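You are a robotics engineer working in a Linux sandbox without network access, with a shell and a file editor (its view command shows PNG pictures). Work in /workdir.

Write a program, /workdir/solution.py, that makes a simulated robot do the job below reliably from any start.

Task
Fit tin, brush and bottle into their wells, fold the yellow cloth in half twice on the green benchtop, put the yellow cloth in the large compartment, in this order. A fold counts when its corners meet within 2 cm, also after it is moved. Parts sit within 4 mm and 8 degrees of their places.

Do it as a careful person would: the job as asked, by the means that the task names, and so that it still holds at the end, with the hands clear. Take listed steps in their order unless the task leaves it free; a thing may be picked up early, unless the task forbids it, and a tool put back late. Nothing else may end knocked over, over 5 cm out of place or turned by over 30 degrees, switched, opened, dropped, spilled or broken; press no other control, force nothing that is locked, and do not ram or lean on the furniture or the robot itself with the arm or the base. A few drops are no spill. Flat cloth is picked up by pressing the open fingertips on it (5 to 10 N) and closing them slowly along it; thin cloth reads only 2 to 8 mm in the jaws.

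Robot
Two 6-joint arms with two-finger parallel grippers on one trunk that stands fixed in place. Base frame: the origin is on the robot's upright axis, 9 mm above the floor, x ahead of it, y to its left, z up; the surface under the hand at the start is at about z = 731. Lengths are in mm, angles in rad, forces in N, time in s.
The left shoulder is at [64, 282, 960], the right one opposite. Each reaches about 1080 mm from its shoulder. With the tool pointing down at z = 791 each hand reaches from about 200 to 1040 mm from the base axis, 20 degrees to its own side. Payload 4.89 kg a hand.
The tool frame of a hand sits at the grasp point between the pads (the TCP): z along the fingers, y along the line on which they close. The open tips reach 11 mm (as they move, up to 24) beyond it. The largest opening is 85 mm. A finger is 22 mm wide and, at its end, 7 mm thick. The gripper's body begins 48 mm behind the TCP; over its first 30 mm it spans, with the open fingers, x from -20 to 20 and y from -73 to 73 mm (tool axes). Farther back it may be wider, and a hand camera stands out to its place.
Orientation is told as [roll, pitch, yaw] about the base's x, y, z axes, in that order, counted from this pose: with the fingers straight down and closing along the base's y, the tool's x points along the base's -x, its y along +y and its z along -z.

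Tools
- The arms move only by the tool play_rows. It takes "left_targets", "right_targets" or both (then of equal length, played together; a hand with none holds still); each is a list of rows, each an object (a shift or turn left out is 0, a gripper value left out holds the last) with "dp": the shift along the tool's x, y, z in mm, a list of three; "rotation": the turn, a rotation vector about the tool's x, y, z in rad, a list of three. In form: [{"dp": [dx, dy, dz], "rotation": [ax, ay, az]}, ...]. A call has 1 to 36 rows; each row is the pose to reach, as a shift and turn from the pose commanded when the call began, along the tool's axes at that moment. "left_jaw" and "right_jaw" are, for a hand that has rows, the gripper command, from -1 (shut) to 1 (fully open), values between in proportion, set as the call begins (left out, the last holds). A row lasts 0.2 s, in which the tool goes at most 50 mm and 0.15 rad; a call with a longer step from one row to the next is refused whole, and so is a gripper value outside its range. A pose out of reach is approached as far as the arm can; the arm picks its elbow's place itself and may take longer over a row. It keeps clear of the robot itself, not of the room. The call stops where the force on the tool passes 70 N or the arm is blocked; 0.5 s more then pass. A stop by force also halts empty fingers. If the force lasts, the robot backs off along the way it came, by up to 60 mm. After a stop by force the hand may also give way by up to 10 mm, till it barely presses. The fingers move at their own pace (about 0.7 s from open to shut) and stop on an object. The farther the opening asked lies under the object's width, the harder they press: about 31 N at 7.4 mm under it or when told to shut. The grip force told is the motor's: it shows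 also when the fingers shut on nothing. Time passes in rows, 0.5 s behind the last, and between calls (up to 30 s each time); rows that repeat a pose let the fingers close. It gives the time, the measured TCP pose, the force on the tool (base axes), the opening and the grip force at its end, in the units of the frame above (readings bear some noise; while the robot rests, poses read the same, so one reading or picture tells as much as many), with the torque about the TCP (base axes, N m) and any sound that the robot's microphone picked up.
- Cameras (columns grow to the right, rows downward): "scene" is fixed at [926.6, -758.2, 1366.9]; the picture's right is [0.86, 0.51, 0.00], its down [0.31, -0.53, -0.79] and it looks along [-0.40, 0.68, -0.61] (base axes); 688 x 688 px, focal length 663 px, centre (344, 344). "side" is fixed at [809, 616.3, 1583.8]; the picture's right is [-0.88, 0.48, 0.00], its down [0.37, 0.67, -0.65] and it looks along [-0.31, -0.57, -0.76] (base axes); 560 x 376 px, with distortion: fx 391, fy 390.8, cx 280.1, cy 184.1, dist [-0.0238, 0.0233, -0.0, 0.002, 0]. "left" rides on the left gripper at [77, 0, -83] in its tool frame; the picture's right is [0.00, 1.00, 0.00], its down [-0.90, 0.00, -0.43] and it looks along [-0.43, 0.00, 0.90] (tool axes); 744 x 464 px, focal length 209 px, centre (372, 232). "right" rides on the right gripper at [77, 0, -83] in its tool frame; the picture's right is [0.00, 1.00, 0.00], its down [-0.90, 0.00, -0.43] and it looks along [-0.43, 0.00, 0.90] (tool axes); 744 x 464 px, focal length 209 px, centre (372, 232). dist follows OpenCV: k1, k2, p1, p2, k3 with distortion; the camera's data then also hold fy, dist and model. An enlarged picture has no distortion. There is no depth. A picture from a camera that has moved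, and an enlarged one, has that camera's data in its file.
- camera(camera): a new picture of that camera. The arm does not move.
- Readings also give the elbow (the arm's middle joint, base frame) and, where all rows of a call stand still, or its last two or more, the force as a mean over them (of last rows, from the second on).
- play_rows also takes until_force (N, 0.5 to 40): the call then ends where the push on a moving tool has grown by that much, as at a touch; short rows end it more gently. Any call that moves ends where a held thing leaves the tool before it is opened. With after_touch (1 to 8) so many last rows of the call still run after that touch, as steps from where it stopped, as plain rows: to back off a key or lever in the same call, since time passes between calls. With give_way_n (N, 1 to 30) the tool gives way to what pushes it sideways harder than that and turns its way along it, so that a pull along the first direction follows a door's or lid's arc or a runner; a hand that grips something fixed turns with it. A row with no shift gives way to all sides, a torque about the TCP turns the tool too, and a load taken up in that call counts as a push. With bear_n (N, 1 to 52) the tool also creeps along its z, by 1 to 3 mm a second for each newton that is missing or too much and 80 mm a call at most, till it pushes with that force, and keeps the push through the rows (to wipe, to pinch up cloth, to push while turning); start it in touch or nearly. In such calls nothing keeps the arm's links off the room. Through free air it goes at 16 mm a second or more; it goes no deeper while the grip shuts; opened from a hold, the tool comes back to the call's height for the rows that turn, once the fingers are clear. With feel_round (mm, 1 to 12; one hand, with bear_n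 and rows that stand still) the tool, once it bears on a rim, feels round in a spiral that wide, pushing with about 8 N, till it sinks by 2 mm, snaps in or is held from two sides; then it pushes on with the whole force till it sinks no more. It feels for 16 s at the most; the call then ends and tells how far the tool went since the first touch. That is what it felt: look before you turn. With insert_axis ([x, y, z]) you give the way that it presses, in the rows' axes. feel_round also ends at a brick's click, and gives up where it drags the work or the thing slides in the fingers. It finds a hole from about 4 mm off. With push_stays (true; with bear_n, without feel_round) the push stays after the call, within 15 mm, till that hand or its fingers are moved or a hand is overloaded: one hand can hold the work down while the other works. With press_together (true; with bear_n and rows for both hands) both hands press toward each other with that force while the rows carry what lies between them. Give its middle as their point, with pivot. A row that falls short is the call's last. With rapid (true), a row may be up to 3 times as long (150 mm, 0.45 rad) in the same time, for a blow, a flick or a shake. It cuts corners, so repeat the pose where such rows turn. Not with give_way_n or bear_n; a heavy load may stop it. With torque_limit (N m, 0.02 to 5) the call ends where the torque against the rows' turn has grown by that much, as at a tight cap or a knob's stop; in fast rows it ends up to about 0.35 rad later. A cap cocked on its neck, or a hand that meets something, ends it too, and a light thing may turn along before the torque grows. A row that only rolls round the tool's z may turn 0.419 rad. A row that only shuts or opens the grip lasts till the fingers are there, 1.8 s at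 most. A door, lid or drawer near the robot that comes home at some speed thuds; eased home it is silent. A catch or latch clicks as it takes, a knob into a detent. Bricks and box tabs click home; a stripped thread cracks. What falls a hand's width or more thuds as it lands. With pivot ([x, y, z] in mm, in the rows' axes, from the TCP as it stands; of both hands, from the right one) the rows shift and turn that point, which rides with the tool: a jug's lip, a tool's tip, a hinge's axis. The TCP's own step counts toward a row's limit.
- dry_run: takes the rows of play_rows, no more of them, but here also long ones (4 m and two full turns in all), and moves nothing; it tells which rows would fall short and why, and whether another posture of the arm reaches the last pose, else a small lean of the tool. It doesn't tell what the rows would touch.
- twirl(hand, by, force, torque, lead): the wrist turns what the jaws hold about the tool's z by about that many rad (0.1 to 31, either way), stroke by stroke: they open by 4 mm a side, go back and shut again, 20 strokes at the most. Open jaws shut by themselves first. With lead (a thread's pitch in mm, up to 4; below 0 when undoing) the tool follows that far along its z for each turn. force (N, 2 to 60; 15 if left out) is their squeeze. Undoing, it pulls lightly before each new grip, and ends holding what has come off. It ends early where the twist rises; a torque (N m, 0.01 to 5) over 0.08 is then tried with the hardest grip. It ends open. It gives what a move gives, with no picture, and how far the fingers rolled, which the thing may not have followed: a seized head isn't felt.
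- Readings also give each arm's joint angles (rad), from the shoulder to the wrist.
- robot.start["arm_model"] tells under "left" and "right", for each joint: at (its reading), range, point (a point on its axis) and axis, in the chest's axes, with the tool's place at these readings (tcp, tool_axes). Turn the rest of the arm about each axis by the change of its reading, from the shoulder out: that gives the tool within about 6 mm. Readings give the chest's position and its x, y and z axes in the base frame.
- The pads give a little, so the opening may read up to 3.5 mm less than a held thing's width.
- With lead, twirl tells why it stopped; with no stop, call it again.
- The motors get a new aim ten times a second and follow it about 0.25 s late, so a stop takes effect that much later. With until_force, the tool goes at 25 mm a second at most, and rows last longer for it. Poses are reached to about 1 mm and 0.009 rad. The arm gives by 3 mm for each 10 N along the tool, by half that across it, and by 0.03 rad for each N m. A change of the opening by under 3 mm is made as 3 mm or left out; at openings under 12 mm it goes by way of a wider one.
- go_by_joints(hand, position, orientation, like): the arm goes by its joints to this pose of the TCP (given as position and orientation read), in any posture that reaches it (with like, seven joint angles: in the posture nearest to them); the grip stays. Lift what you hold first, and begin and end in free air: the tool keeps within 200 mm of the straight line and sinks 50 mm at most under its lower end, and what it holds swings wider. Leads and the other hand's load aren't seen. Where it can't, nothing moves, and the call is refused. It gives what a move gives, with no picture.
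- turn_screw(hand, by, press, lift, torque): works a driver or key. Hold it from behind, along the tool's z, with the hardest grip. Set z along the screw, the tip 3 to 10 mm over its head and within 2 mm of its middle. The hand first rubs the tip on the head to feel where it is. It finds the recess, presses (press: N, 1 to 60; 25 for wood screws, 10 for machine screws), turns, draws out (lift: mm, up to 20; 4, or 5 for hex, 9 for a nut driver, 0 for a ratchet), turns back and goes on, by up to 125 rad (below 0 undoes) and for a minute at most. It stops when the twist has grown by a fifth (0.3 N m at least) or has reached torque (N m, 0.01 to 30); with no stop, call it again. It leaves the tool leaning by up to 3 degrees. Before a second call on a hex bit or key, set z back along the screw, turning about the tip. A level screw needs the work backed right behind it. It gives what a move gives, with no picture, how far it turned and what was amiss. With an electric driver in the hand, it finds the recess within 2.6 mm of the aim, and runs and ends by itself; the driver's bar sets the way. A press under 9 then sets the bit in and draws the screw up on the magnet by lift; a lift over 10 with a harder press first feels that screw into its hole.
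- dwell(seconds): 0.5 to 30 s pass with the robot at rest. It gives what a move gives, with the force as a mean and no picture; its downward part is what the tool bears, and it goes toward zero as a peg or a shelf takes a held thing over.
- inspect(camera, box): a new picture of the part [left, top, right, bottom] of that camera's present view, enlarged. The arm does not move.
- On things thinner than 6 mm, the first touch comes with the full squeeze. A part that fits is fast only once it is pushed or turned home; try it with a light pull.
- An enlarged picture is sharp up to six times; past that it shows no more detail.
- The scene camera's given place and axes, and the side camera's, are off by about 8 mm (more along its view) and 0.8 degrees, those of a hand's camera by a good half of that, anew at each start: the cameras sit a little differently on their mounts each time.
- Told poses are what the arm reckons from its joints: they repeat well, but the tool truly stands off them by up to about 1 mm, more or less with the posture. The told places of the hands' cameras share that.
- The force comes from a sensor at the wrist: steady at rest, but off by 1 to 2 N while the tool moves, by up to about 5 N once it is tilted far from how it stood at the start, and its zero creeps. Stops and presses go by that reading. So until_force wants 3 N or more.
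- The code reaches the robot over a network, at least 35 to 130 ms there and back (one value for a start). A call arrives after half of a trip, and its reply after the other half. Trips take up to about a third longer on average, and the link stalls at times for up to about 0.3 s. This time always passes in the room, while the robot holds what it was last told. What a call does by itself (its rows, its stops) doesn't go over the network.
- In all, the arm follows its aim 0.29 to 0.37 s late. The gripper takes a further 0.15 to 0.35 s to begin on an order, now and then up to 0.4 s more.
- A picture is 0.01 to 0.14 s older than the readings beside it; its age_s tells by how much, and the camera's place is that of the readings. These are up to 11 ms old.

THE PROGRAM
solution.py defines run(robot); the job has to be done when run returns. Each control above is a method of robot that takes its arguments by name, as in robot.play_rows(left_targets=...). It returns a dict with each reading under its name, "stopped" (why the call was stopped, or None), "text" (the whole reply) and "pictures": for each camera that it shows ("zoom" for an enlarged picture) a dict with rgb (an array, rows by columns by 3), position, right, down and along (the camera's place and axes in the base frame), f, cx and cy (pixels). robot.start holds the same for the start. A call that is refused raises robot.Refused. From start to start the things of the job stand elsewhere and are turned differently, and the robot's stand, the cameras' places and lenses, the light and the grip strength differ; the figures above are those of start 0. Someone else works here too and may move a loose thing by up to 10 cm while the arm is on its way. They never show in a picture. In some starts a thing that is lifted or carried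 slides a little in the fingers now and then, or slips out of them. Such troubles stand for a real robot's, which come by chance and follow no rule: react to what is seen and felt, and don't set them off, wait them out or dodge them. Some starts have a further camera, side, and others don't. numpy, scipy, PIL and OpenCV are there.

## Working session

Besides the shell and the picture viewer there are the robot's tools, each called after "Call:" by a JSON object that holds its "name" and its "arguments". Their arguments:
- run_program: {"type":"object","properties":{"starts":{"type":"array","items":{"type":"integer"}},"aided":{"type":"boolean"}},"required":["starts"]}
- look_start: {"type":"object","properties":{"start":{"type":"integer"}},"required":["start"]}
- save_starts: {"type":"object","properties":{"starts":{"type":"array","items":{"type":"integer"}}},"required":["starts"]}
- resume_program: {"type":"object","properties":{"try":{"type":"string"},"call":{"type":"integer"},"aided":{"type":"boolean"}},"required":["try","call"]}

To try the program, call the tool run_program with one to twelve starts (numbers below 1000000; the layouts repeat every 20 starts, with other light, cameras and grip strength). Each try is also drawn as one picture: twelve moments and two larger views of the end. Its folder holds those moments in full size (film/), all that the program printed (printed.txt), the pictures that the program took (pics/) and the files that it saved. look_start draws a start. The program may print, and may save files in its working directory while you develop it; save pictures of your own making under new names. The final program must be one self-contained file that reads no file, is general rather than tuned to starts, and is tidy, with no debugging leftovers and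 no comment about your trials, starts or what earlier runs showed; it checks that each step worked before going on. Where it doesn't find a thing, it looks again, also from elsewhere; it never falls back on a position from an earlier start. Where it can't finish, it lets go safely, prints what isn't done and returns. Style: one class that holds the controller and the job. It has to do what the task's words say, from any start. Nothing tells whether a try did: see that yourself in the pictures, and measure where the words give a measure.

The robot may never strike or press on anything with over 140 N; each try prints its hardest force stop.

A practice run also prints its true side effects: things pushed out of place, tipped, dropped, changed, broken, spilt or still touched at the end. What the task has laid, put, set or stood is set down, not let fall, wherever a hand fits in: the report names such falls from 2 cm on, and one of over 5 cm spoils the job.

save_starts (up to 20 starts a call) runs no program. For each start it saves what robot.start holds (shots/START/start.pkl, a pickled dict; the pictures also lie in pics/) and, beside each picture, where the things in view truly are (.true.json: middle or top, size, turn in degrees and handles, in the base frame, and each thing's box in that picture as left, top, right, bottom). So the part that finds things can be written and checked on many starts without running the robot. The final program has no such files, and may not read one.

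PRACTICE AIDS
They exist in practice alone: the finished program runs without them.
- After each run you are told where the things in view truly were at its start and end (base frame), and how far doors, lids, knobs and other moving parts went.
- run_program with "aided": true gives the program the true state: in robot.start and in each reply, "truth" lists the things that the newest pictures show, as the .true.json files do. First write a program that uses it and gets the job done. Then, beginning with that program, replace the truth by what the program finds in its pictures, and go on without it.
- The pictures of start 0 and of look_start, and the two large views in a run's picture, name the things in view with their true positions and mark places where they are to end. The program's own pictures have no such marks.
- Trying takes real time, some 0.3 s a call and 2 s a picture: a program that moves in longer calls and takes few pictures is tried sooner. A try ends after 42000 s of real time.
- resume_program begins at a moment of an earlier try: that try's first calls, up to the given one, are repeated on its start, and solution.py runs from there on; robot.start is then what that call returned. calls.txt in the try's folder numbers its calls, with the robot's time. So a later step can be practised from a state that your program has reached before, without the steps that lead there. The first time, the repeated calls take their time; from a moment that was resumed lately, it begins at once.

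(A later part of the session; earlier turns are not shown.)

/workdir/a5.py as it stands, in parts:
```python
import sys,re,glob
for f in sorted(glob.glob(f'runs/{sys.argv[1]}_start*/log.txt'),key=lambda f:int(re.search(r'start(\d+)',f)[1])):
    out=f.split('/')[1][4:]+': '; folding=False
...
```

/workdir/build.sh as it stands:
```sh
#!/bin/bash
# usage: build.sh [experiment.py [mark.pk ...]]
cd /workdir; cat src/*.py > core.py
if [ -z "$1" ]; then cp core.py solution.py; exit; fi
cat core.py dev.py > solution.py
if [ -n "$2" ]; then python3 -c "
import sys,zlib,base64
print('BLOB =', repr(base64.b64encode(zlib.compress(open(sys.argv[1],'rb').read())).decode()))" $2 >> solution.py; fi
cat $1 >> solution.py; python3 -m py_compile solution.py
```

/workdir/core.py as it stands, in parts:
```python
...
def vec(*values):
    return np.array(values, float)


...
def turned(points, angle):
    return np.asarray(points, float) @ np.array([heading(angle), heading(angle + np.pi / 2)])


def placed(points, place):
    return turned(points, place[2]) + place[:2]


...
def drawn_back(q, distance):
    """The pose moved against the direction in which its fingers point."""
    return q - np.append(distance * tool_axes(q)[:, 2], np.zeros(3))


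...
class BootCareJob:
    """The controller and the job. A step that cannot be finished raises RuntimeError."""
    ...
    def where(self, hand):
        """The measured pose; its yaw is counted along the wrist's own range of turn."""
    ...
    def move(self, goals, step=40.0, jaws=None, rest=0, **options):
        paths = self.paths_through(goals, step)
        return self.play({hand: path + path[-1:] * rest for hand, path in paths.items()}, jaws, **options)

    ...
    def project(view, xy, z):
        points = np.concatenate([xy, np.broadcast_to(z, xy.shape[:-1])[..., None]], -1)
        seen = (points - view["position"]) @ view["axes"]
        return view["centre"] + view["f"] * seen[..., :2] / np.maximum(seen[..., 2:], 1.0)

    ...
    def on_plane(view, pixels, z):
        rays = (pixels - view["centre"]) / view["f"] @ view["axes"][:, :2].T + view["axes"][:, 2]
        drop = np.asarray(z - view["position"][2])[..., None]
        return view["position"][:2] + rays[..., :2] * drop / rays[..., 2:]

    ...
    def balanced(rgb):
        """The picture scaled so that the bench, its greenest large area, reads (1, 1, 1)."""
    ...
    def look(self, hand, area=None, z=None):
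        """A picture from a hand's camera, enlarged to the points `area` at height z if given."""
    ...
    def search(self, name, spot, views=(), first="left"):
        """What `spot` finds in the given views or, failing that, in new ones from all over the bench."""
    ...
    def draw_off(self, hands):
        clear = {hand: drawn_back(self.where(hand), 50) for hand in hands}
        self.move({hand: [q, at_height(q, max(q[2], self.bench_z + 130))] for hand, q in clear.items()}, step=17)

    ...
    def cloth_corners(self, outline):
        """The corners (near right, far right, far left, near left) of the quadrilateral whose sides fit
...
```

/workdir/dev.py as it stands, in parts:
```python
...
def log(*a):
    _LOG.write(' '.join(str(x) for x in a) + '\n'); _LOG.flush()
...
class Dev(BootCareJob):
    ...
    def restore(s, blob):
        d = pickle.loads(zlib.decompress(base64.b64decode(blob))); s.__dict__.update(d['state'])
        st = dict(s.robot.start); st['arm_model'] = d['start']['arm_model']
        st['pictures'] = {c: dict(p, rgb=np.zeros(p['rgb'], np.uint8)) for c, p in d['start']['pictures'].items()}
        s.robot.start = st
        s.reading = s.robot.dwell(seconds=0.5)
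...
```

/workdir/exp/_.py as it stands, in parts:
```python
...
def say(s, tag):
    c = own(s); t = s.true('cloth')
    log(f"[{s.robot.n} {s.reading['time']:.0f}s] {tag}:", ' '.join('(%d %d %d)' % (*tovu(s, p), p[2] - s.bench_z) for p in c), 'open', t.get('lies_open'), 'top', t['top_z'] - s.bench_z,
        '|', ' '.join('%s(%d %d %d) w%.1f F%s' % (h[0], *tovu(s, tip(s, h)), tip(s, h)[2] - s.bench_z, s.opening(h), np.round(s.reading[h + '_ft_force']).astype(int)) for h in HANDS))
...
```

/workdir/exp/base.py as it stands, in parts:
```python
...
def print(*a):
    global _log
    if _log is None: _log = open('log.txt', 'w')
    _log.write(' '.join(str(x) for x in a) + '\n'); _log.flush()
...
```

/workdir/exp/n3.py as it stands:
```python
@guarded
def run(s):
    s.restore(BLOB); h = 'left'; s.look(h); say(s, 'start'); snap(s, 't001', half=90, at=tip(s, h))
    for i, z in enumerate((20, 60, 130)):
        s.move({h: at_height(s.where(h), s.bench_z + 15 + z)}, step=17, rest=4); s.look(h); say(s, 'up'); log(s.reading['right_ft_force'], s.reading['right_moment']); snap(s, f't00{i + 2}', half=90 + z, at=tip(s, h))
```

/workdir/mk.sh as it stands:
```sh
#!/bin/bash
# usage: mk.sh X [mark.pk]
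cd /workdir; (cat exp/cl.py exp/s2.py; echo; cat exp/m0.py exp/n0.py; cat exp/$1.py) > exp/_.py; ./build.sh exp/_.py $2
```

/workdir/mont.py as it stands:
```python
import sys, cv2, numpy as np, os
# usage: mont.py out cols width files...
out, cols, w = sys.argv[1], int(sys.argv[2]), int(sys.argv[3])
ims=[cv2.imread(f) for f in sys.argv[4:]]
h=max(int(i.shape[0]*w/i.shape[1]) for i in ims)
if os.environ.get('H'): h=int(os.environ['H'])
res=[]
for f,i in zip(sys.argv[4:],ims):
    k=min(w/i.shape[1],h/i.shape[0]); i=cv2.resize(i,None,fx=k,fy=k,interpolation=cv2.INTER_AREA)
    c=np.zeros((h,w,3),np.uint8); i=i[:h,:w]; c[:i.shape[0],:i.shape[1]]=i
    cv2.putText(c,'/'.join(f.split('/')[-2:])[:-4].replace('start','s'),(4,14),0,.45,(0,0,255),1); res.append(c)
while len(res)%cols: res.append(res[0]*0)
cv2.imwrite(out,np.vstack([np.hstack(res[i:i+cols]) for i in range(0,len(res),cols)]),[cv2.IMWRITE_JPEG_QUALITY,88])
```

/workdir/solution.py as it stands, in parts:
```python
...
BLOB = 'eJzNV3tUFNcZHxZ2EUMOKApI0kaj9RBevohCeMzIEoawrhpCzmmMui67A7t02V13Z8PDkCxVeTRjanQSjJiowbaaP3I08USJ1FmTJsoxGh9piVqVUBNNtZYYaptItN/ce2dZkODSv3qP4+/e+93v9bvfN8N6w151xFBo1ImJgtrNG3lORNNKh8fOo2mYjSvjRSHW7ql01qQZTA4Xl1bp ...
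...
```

View /workdir/view/m.jpg

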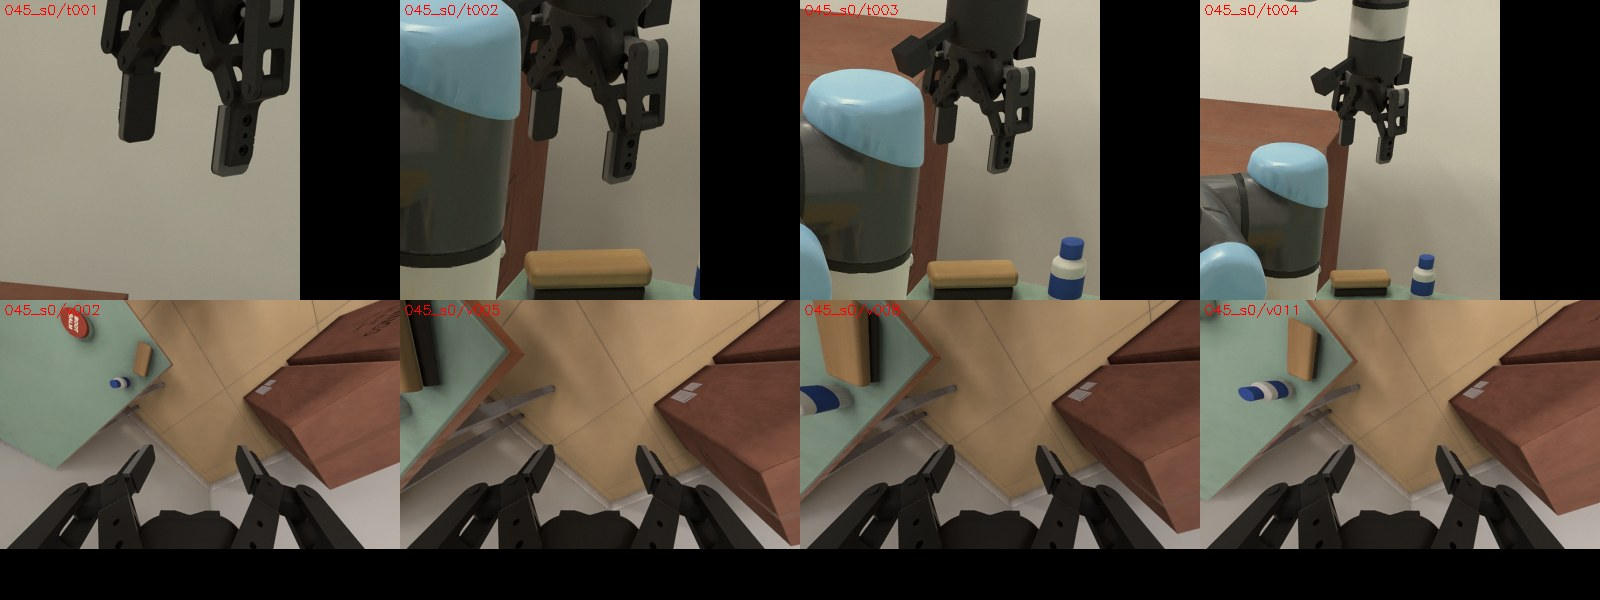

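```bash
cd /workdir && sed -i "s/h = 'left'/h = 'right'/" exp/n3.py; ./mk.sh n3 runs/043_start0/mark_parts.pk
```

```text
(no output)
```

Call:
{"name": "resume_program", "arguments": {"try": "043_start0", "call": 92, "aided": true}}

```text
start 0: the program ran to its end; ended at 229 s after 12 calls; force stops 0; side effects: care cloth is still touched; picture: runs/046_start0/film.png
truly, at the start (base frame, mm): red balm tin middle [557.0, 405.0, 743.0], turned 30.0 degrees; boot brush middle [581.0, 296.0, 745.0], turned 75.0 degrees; small oil bottle middle [532.0, 163.0, 764.0], turned -27.0 degrees; yellow cloth middle [764.0, 230.0, 752.0], its own corners [[713.0, 371.0, 736.0], [737.0, 219.0, 731.0], [889.0, 146.0, 731.0], [675.0, 188.0, 731.0]], 28% lying open; green benchtop top [816.0, -4.0, 731.0], turned -86.0 degrees; large compartment top [644.0, -351.0, 735.0], turned -86.0 degrees; black care box middle [684.0, -348.0, 746.0], turned -86.0 degrees
truly, at the end (base frame, mm): red balm tin middle [557.0, 405.0, 743.0], turned 30.0 degrees; boot brush middle [477.0, 546.0, 745.0], turned 33.0 degrees; small oil bottle middle [561.0, 558.0, 764.0], turned 17.0 degrees; yellow cloth middle [620.0, 74.0, 763.0], its own corners [[727.0, 245.0, 731.0], [774.0, -59.0, 731.0], [460.0, -55.0, 731.0], [486.0, 187.0, 850.0]], 80% lying open; green benchtop top [816.0, -4.0, 731.0], turned -86.0 degrees; large compartment top [644.0, -351.0, 735.0], turned -86.0 degrees
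```

```bash
cd /workdir && d=$(ls -d runs/* | tail -1); echo $d; cut -c1-210 $d/log.txt; H=300 python3 mont.py view/m.jpg 4 400 $d/t*.png $d/v*.png
```

```text
runs/046_start0
[2 221s] start: (-6 233 0) (-1 -80 0) (-315 -89 0) (-314 217 0) open 0.97 top 10.899999999999977 | l(-361 741 258) w85.1 F[0 0 0] r(-279 178 -7) w71.6 F[ 1 -1  5]
[5 224s] up: (-7 233 0) (-1 -80 0) (-315 -89 0) (-315 216 12) open 0.97 top 26.899999999999977 | l(-361 741 258) w85.1 F[0 0 0] r(-279 178 9) w70.4 F[ 0 -1  1]
[0.0, -0.6, 0.6] [0.08, 0.0, 0.02]
[8 226s] up: (-19 239 0) (-9 -73 0) (-324 -79 0) (-315 215 51) open 0.95 top 65.89999999999998 | l(-361 741 258) w85.1 F[0 0 0] r(-279 178 50) w70.4 F[0 0 0]
[0.3, -0.5, -0.1] [0.06, 0.03, -0.02]
[11 228s] up: (-71 254 0) (-45 -51 0) (-358 -26 0) (-315 213 118) open 0.8 top 137.89999999999998 | l(-361 741 258) w85.1 F[0 0 0] r(-279 178 121) w70.4 F[ 1 -1  0]
[0.6, -0.7, 0.2] [0.08, 0.06, 0.01]
END 228.4 real 35.249507904052734 cpu 0.621128228
```

View /workdir/view/m.jpg

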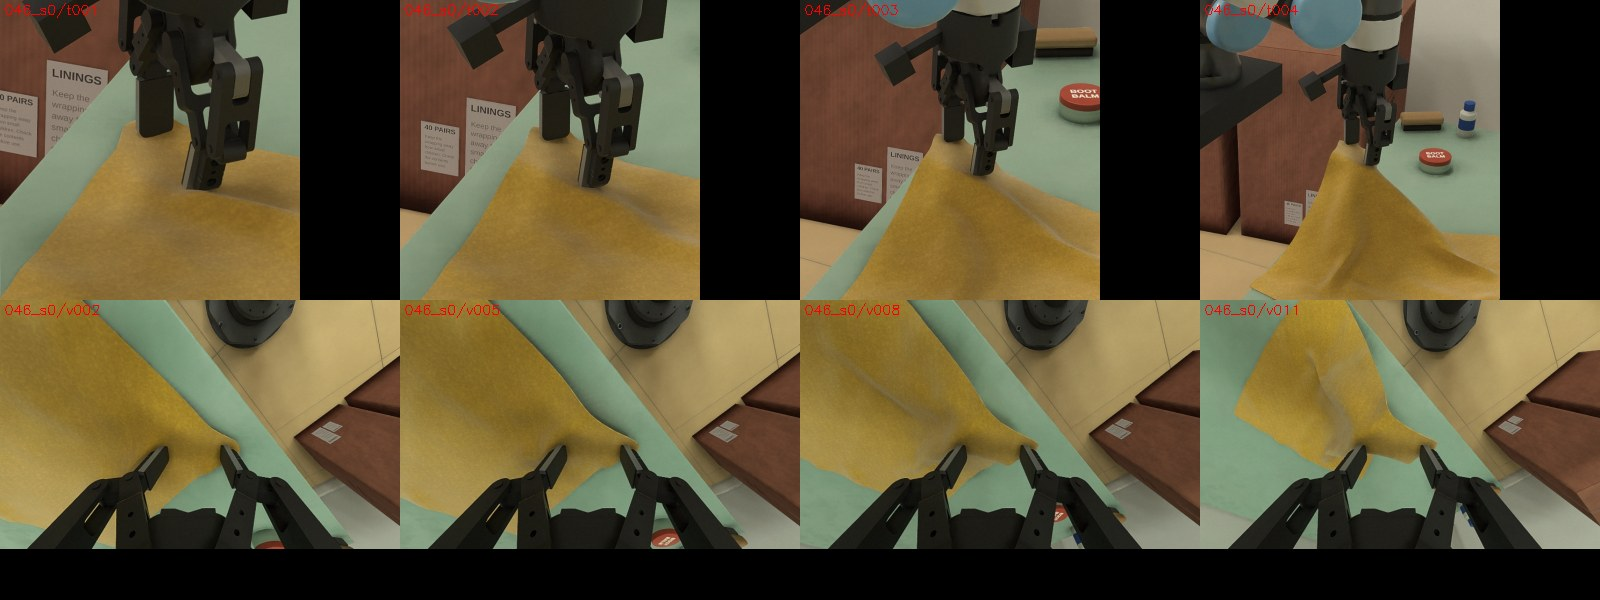

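```bash
cd /workdir && cat > exp/n3.py <<'EOF'
@guarded
def run(s):
    s.restore(BLOB); h = 'right'; say(s, 'start')
    s.move({h: drawn_back(s.where(h), 18)}, step=18, jaws={h: 45}, rest=4); say(s, 'eased')
    s.draw_off([h]); s.look(h); say(s, 'up')
EOF
./mk.sh n3 runs/043_start0/mark_parts.pk; cat util.py; cat > a6.py <<'EOF'
import sys,glob,pickle,re,cv2,numpy as np
from core import *
def load(f):
    o=pickle.load(open(f,'rb')); v=f.replace('/o','/v')[:-3]; d=pickle.load(open(v+'.pkl','rb')); rgb=cv2.imread(v+'.png')[:,:,::-1]
    s=BootCareJob.__new__(BootCareJob); s.__dict__.update(d['state']); view=dict(d['view'],image=s.balanced(rgb)); return s,view,o,rgb
def cases(run,tag):
    for f in sorted(glob.glob(f'runs/{run}_start*/log.txt'),key=lambda f:int(re.search(r'start(\d+)',f)[1])):
        want=False
        for l in open(f):
            if l.startswith('REL '+tag): want=True
            elif l.startswith('SEE') and want: want=False; yield f[:-7]+'o%03d.pk'%int(re.match(r'SEE \[(\d+)',l)[1])
if __name__=='__main__':
    T=[]
    for f in cases(sys.argv[1],sys.argv[2]):
        s,view,o,rgb=load(f); c,_=s.cloth_corners(o['outline']); k=int(sys.argv[3]); N=260; cell=0.4
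        g=(np.dstack(np.meshgrid(np.arange(N),np.arange(N),indexing='ij'))*cell); place=vec(*c[k],s.stage[2]); org=vec(82,22 if k==3 else 82)
        px=np.float32(s.project(view,placed(org-g,place),s.bench_z+6)); im=cv2.remap(np.ascontiguousarray(rgb[:,:,::-1]),px[...,0],px[...,1],cv2.INTER_CUBIC)
        for p in o['own']:
            q=s.on_plane(view,s.project(view,p[None,:2],p[2]),s.bench_z+6)[0]; ij=(org-turned(q-c[k],-place[2]))/cell; cv2.circle(im,(int(ij[1]),int(ij[0])),3,(255,0,0),1)
        cv2.putText(im,f.split('start')[1][:-3],(2,12),0,0.45,(0,0,255),1); T.append(im)
    while len(T)%6: T.append(T[0]*0)
    cv2.imwrite('view/m.jpg',np.vstack([np.hstack(T[i:i+6]) for i in range(0,len(T),6)]),[1,92])
EOF
python3 a6.py 043 fold2 3
```

```text
import pickle, numpy as np, cv2, json, glob
def load(s): return pickle.load(open(f'/workdir/shots/{s}/start.pkl','rb'))
def truth(s):
    T={}
    for f in glob.glob(f'/workdir/shots/{s}/pics/*.true.json'):
        for t in json.load(open(f))['things']: T[t['name']]=t
    return T
def proj(p,P):
    d=np.asarray(P,float)-np.asarray(p['position'])
    z=d@np.asarray(p['along'])
    return np.stack([p['cx']+p['f']*(d@np.asarray(p['right']))/z,p['cy']+p['f']*(d@np.asarray(p['down']))/z],-1)
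def grid(ims,cols):
    ims=list(ims)
    while len(ims)%cols: ims.append(ims[0]*0)
    return np.vstack([np.hstack(ims[i:i+cols]) for i in range(0,len(ims),cols)])
def rd(path):
    d=pickle.load(open(path+'.pkl','rb')); p=d['pic']; p['rgb']=cv2.imread(path+'.png')[:,:,::-1].copy(); return p,d
```

Call:
{"name": "resume_program", "arguments": {"try": "043_start0", "call": 92, "aided": true}}

```text
start 0: the program ran to its end; ended at 225 s after 4 calls; force stops 0; side effects: none; picture: runs/047_start0/film.png
truly, at the start (base frame, mm): red balm tin middle [557.0, 405.0, 743.0], turned 30.0 degrees; boot brush middle [581.0, 296.0, 745.0], turned 75.0 degrees; small oil bottle middle [532.0, 163.0, 764.0], turned -27.0 degrees; yellow cloth middle [764.0, 230.0, 752.0], its own corners [[713.0, 371.0, 736.0], [737.0, 219.0, 731.0], [889.0, 146.0, 731.0], [675.0, 188.0, 731.0]], 28% lying open; green benchtop top [816.0, -4.0, 731.0], turned -86.0 degrees; large compartment top [644.0, -351.0, 735.0], turned -86.0 degrees; black care box middle [684.0, -348.0, 746.0], turned -86.0 degrees
truly, at the end (base frame, mm): red balm tin middle [557.0, 405.0, 743.0], turned 30.0 degrees; boot brush middle [477.0, 546.0, 745.0], turned 33.0 degrees; small oil bottle middle [561.0, 558.0, 764.0], turned 17.0 degrees; yellow cloth middle [652.0, 53.0, 732.0], its own corners [[794.0, 227.0, 731.0], [820.0, -84.0, 731.0], [507.0, -115.0, 731.0], [490.0, 191.0, 731.0]], 98% lying open; green benchtop top [816.0, -4.0, 731.0], turned -86.0 degrees; large compartment top [644.0, -351.0, 735.0], turned -86.0 degrees
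```

View /workdir/view/m.jpg

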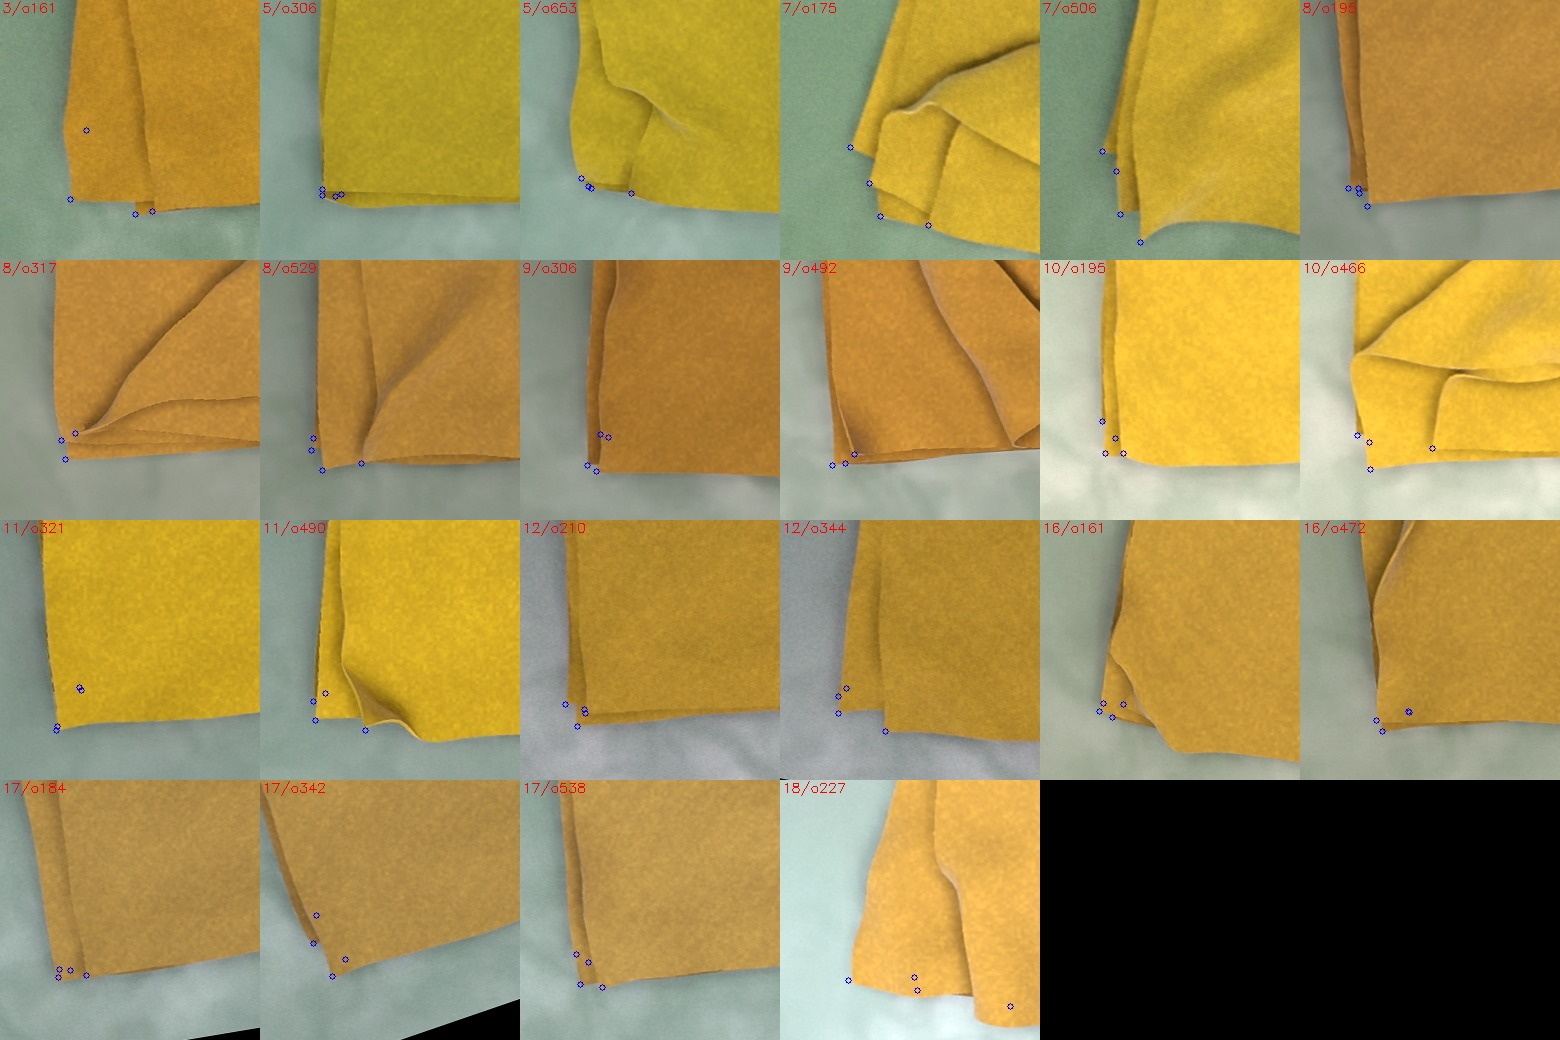

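```bash
cd /workdir && cat > a7.py <<'EOF'
import sys,re,glob
which=sys.argv[2]
for f in sorted(glob.glob(f'runs/{sys.argv[1]}_start*/log.txt'),key=lambda f:int(re.search(r'start(\d+)',f)[1])):
    out=''
    for l in open(f):
        if l.startswith('plan'): out='%-3s'%f.split('start')[1][:-8]+(l[7]+re.search(r'\((0[^)]*)\)',l)[1].replace(' ','').replace('0.','.') if which=='2' else '')
        elif l.startswith('WIDTHS'): out+=l[6:].strip().replace(' ','')
        elif re.match('REL (pinch|down|released|fold\d) ',l):
            P=[list(map(int,x.split())) for x in re.findall(r'\(([-\d ]+)\)',l)]
            if which=='2': out+=' | '+('%3d'%(P[3][1]-P[2][1])+' z%d,%d'%(P[2][2],P[3][2]) if 'pinch' in l else '%3d %3d z%-2d,%3d %3d z%-2d'%(*P[2],*P[3]))
            elif 'pinch' not in l: out+=' | %3d %3d z%-2d,%3d %3d z%-2d'%(*P[1],*P[2])
            if l.startswith('REL fold'+which): print(out)
EOF
python3 a7.py 043 2; python3 a7.py 043 1
```

```text
3  l.24,.06[6.0,2.4] |   0 z32,14 | -30 -41 z44,-29 -42 z28 | -28   6 z6 ,-31 -27 z6  | -29   7 z2 ,-32 -27 z6 
5  l.24,.06[1.9,4.1] |   1 z12,1 |  11 -38 z27,  7 -38 z16 |   6  -3 z16,  7  -4 z20 |   2   5 z13,  5   4 z16
5  l.24,.06[2.4,3.1] |   1 z25,2 |  20 -36 z38, 12 -38 z14 |   4   1 z3 , 11 -26 z18 |   4   2 z3 ,  1 -21 z18
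7  l.24,.06[0.0,2.0] |   0 z29,11 | -32 -55 z42,-30 -55 z24 | -11  -8 z7 ,-26 -38 z9  | -14  -9 z8 ,-30 -33 z8 
7  l.24,.06[2.0,2.9] |   0 z10,1 | -15 -37 z23,-12 -39 z15 | -12 -13 z22,-22 -22 z19 | -13  -7 z19,-25 -13 z14
8  l.24,.06[2.9,2.4] | -11 z9,10 |  11 -37 z22, -4 -45 z27 |   9 -10 z19, -1  -8 z14 |   3   0 z12, -4  -4 z11
8  l.24,.06[0.0,8.4] |   7 z15,13 |   5 -40 z28, 22 -292 z8  |  16  -7 z10, 24 -294 z9  |  13  -8 z12, 24 -294 z9 
8  l.24,.06[1.9,3.1] |   1 z8,14 | -12 -43 z21, -7 -41 z27 | -14  -5 z11, -5 -18 z14 | -13  -4 z7 , -9 -19 z8 
9  r.24,.06[4.5,9.5] |   2 z11,13 |   2 -41 z22,-10 -36 z25 |  -5  -4 z21,-12  -5 z19 |  -9   2 z13,-12  -1 z12
9  l.24,.06[5.3,4.8] |   2 z4,2 |  10 -32 z18, 45 -122 z11 |  15 -13 z26, 44 -97 z7  |  10  -8 z25, 41 -99 z7 
10 r.24,.06[3.1,2.7] |  -1 z21,9 | -13 -42 z34, -2 -44 z22 | -11  -2 z12, -8 -12 z11 | -11  -3 z10,-11 -10 z10
10 l.24,.06[0.0,2.3] |   1 z15,13 |  -3 -44 z29, -2 -43 z26 | -12  -6 z12, -8 -36 z12 | -13  -6 z6 , -3 -32 z12
11 l.24,.06[2.4,5.6] |   0 z7,2 | -10 -30 z20,-13 -30 z16 | -11   0 z19,-12   0 z23 | -13   6 z12,-14   6 z14
11 l.24,.06[5.2,2.8] |  -2 z32,1 |   0 -45 z45, 16 -57 z8  |  -5  -3 z12, 14 -39 z27 |  -6  -2 z7 , -4 -27 z29
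12 r.24,.06[12.0,2.8] |  -1 z20,15 |  -4 -27 z33,  5 -28 z29 |  -6   3 z6 , -1   0 z8  |  -6   2 z6 , -1  -1 z8 
12 l.24,.06[3.9,2.8] |   2 z32,15 |  -8 -42 z45,-13 -42 z28 |  -5  -2 z9 ,-13 -19 z7  |  -6  -2 z8 ,-14 -20 z5 
16 l.24,.06[0.0,8.0] |   1 z26,19 |  10 -37 z39,  9 -37 z32 |   5   4 z8 , 13  -8 z10 |   3   5 z3 ,  6  -6 z6 
16 l.24,.06[4.8,6.4] |  -1 z17,18 |   5 -30 z31,  6 -30 z32 |  -1   4 z16,  0   0 z11 |  -6   9 z9 , -1  11 z9 
17 l.24,.06[5.3,2.6] |   1 z32,10 |   4 -32 z46,  3 -31 z24 |  -2   4 z4 ,  2 -11 z12 |  -2   4 z4 ,  1  -8 z12
17 l.24,.06[2.3,4.3] |  -1 z6,2 |  17 -27 z20,  1 -27 z16 |   9  12 z16, -4   3 z16 |   7  12 z10, -6   5 z12
17 l.24,.06[4.3,9.2] |  -1 z6,0 |   2 -35 z20, -3 -38 z10 |  -4  -3 z18, -7  -9 z16 |  -6   1 z12, -8  -7 z8 
18 r.24,.06[3.2,2.8] |  -2 z29,23 |  -5 -53 z42,  3 -54 z36 |   4  16 z23, -9 -30 z4  |  -1  27 z0 ,-10 -40 z4 
3  [2.0,2.4] |  16 -46 z30, 27 -19 z12 | -28 -28 z2 ,  0 -14 z16 | -34 -23 z2 , -1 -14 z10
5  [2.4,2.4] |  34   4 z11, 24  10 z35 |  -4  -1 z12,-10   8 z1  |  -3   0 z7 ,-12   6 z1 
5  [2.9,2.4] |  28 -17 z24, 35  -1 z11 |  -1 -12 z6 , 12   0 z20 |  -2  -8 z3 ,  9  -2 z17
7  [2.0,3.6] |  18 -29 z41, 33 -18 z27 |  17 -27 z30, 52 -16 z18 | -22 -20 z8 , -1 -14 z8 
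7  [2.3,2.0] |  37   1 z13, 27  19 z36 |   9   3 z12, -2  17 z6  |   8   4 z11, -2   9 z4 
8  [2.4,1.9] |  34   0 z11, 34   9 z35 |   8   3 z17,  4   6 z8  |   4   3 z13,  5   6 z5 
8  [2.4,2.4] |  39  -7 z26, 37  -7 z12 |   9  -6 z7 ,  6  -6 z15 |   7  -1 z5 ,  5  -5 z8 
8  [2.4,2.4] |  33  -2 z10, 38  -1 z15 |  -2   0 z15,  8   0 z19 |  -5   0 z12,  2  -2 z12
9  [2.5,2.8] |  32  -1 z12, 35  -1 z18 |   6  -6 z22, 15   3 z17 |   3  -5 z20,  7   0 z6 
9  [2.5,9.5] |  33  10 z10, 42  14 z34 |   9   2 z23, 12   5 z4  |   6   3 z19,  9   0 z4 
10 [2.3,2.3] |  23 -12 z22, 40  -2 z24 |   0 -15 z3 ,  6  -1 z8  |  -7  -8 z1 ,  0  -3 z4 
10 [2.3,2.3] |  56 -14 z23, 31  -3 z9  |  81 -11 z13, 24  -5 z19 |  10 -21 z21,  1  -3 z16
11 [3.2,2.4] |  37  -1 z30, 32  11 z36 |  -1   0 z5 ,  2  11 z5  |  -1   0 z5 ,  0   5 z5 
11 [9.2,2.0] |  36 -17 z34, 33 -11 z21 |   5 -11 z4 ,  0   1 z19 |   4  -6 z5 ,  0   1 z14
12 [2.1,2.1] |  33  20 z9 , 30  22 z31 |  23   7 z23, -1  19 z5  |   0   8 z12, -8  11 z3 
12 [2.3,2.3] |  36 -15 z22, 37 -10 z19 |   1  -9 z7 ,  5  -1 z13 |   1  -8 z6 ,  1   1 z7 
16 [1.9,2.4] |  32 -10 z37, 30  -5 z10 |   5   3 z5 , 17  -1 z22 |   5   3 z4 ,  7  -2 z17
16 [2.4,2.4] |  33   2 z10, 35   4 z17 |   8  -1 z17,  9   9 z18 |   5  -1 z13,  4   4 z17
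17 [2.3,2.3] |  34   6 z10, 24  14 z14 |   6   3 z14,  1  11 z20 |   2   4 z8 , -4   5 z14
17 [1.7,1.7] |  29  13 z24, 41  15 z42 |  17  10 z6 , 14   6 z6  |  20   9 z6 , 15   5 z4 
17 [2.3,2.3] |  30   7 z10, 39  16 z24 |  20   0 z22,  9   5 z4  |   7   1 z16,  4   0 z8 
18 [2.4,2.4] |  37  -9 z11, 34  -3 z10 |  24 -15 z14, 17  -2 z19 |   5  -9 z19,  2   0 z14/workdir/a7.py:8: SyntaxWarning: invalid escape sequence '\d'
  elif re.match('REL (pinch|down|released|fold\d) ',l):
/workdir/a7.py:8: SyntaxWarning: invalid escape sequence '\d'
  elif re.match('REL (pinch|down|released|fold\d) ',l):
```

```bash
cd /workdir && for s in 3 12 7; do grep -m1 -B1 -A9 "^OFFS" runs/043_start$s/log.txt | grep "SEE\|pinch:\|down" | cut -c1-190; done; python3 a6.py 043 fold1 3;  H=200 python3 mont.py view/m.jpg 5 320 $(python3 -c "
import a6
print(' '.join(f.replace('/o','/v')[:-2]+'png' for f in a6.cases('043','fold1')))")
```

```text
SEE [100 254s] (-168 190 4) (-158 -115 17) (148 -123 3) (139 179 14) open 0.97 quad [311. 315. 311. 305.] stray 5 [ 5.  3.  5. -1.] 
[107 274s] pinch: (-148 204 4) (-159 -103 17) (117 -122 1) (109 158 20) open 0.9 top 20.5 | l(108 172 1) w2.0 F[ 0 -1  6] r(117 -109 1) w2.4 F[-1  0  6]
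REL down (0 0 4) (16 -46 30) (27 -19 12) (0 0 18)
SEE [148 388s] (-195 -21 10) (108 -18 17) (106 293 0) (-201 280 16) open 1.0 quad [311. 310. 314. 314.] stray 6 [6. 2. 4. 1.] 
[155 408s] pinch: (-193 -26 9) (81 -2 20) (79 287 1) (-201 277 17) open 0.94 top 20.59999999999991 | l(78 276 1) w2.1 F[-1 -1  8] r(81 -7 1) w2.1 F[2 4 6]
REL down (0 0 26) (33 20 9) (30 22 31) (0 0 4)
SEE [114 288s] (-128 201 2) (-156 -108 11) (153 -134 2) (173 169 11) open 0.99 quad [314. 309. 312. 308.] stray 6 [2. 4. 0. 6.] 
[121 311s] pinch: (-116 210 4) (-157 -96 11) (122 -131 15) (142 161 31) open 0.92 top 31.699999999999932 | l(141 162 2) w2.0 F[-1 -2  7] r(122 -120 1) w3.6 F[-1  2  6]
REL down (0 0 8) (18 -29 41) (33 -18 27) (0 0 12)
```

View /workdir/view/m.jpg

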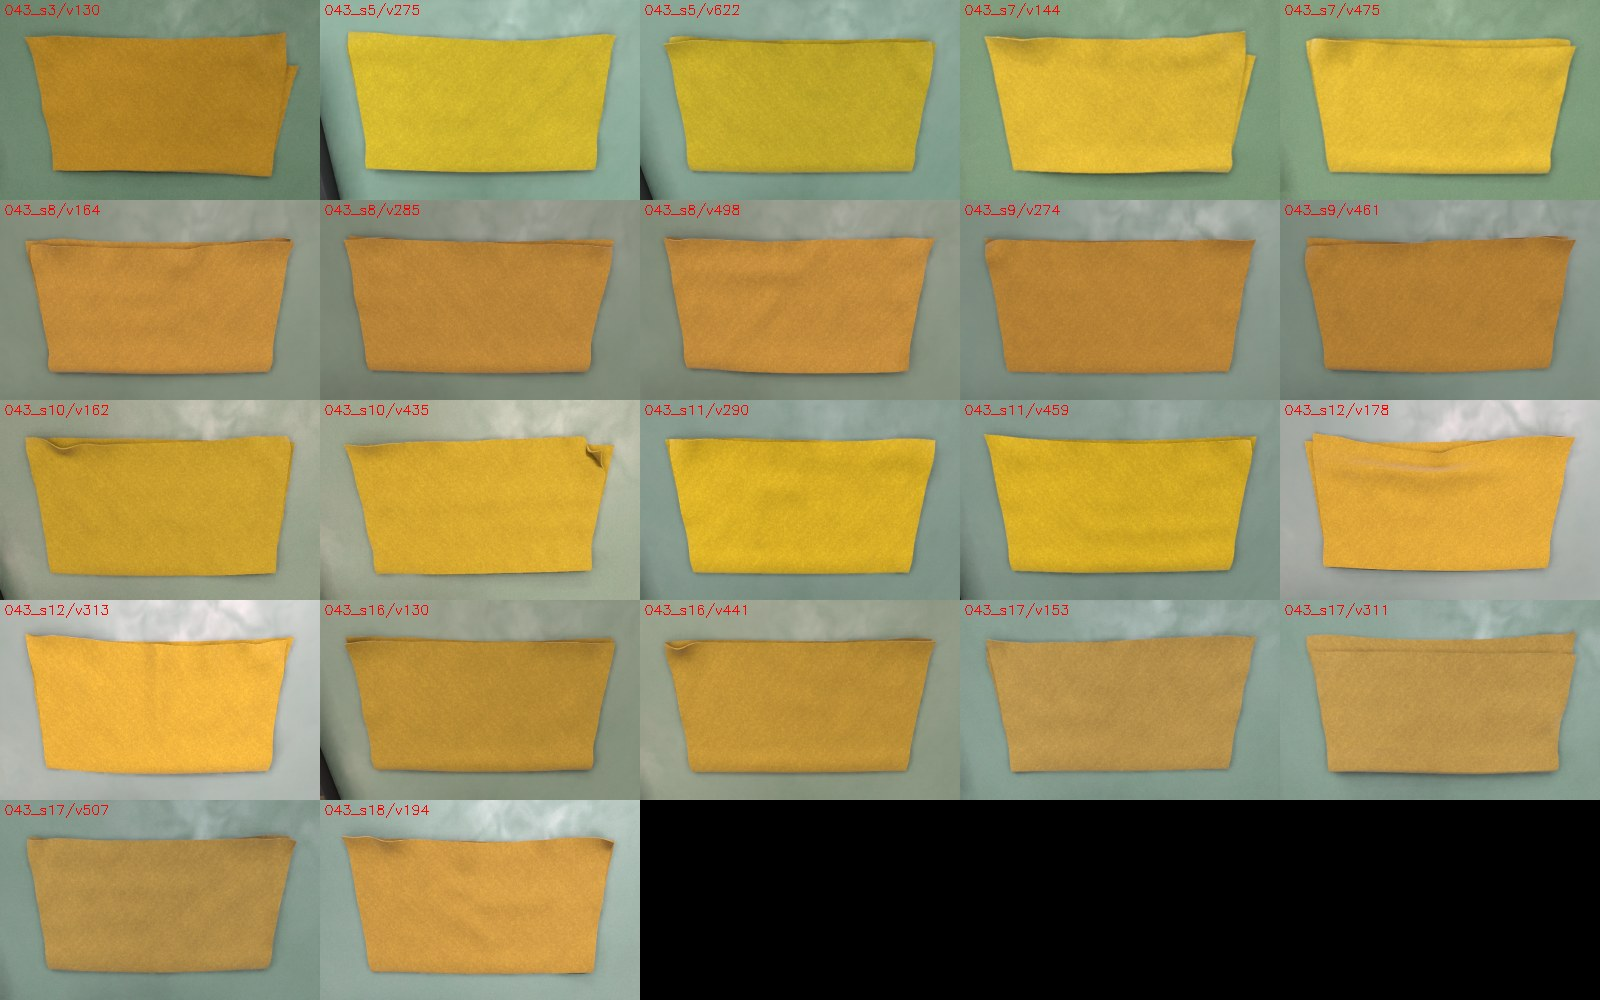

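```bash
cd /workdir && F=""; for f in runs/043_start*/log.txt; do for n in $(grep -A1 "^plan.*0.24" $f | grep -o "^\[[0-9]*" | tr -d '['); do F="$F $(dirname $f)/t$n.png"; done; done; H=190 python3 mont.py view/m.jpg 6 270 $F; grep -h -A2 "^plan.*0.24" runs/043_start{7,8,10,16}/log.txt | grep "pinch:" | sed 's/ pinch:.*|//'
```

```text
[152 378s] l(-29 -80 2) w0.0 F[0 0 7] r(-158 -68 2) w2.0 F[2 0 7]
[483 1175s] l(-42 -100 3) w2.0 F[-1  0  7] r(-166 -81 2) w2.9 F[2 0 7]
[172 435s] l(-139 -38 3) w2.9 F[-3  2  7] r(-264 -30 3) w2.4 F[2 0 6]
[506 1336s] l(-132 -33 3) w1.9 F[-4 -2  6] r(-258 -29 2) w3.1 F[1 0 7]
[172 439s] l(-238 -99 3) w2.7 F[-1  2  7] r(-112 -111 2) w3.1 F[-2  0  7]
[443 1181s] l(-99 -83 2) w0.0 F[ 1 -2  7] r(-226 -93 2) w2.3 F[1 1 7]
[138 339s] l(-135 -124 3) w0.0 F[ 1 -1  7] r(-262 -110 2) w8.0 F[0 1 6]
[449 1146s] l(-126 -80 4) w4.8 F[0 0 9] r(-254 -73 2) w6.4 F[1 2 6]
```

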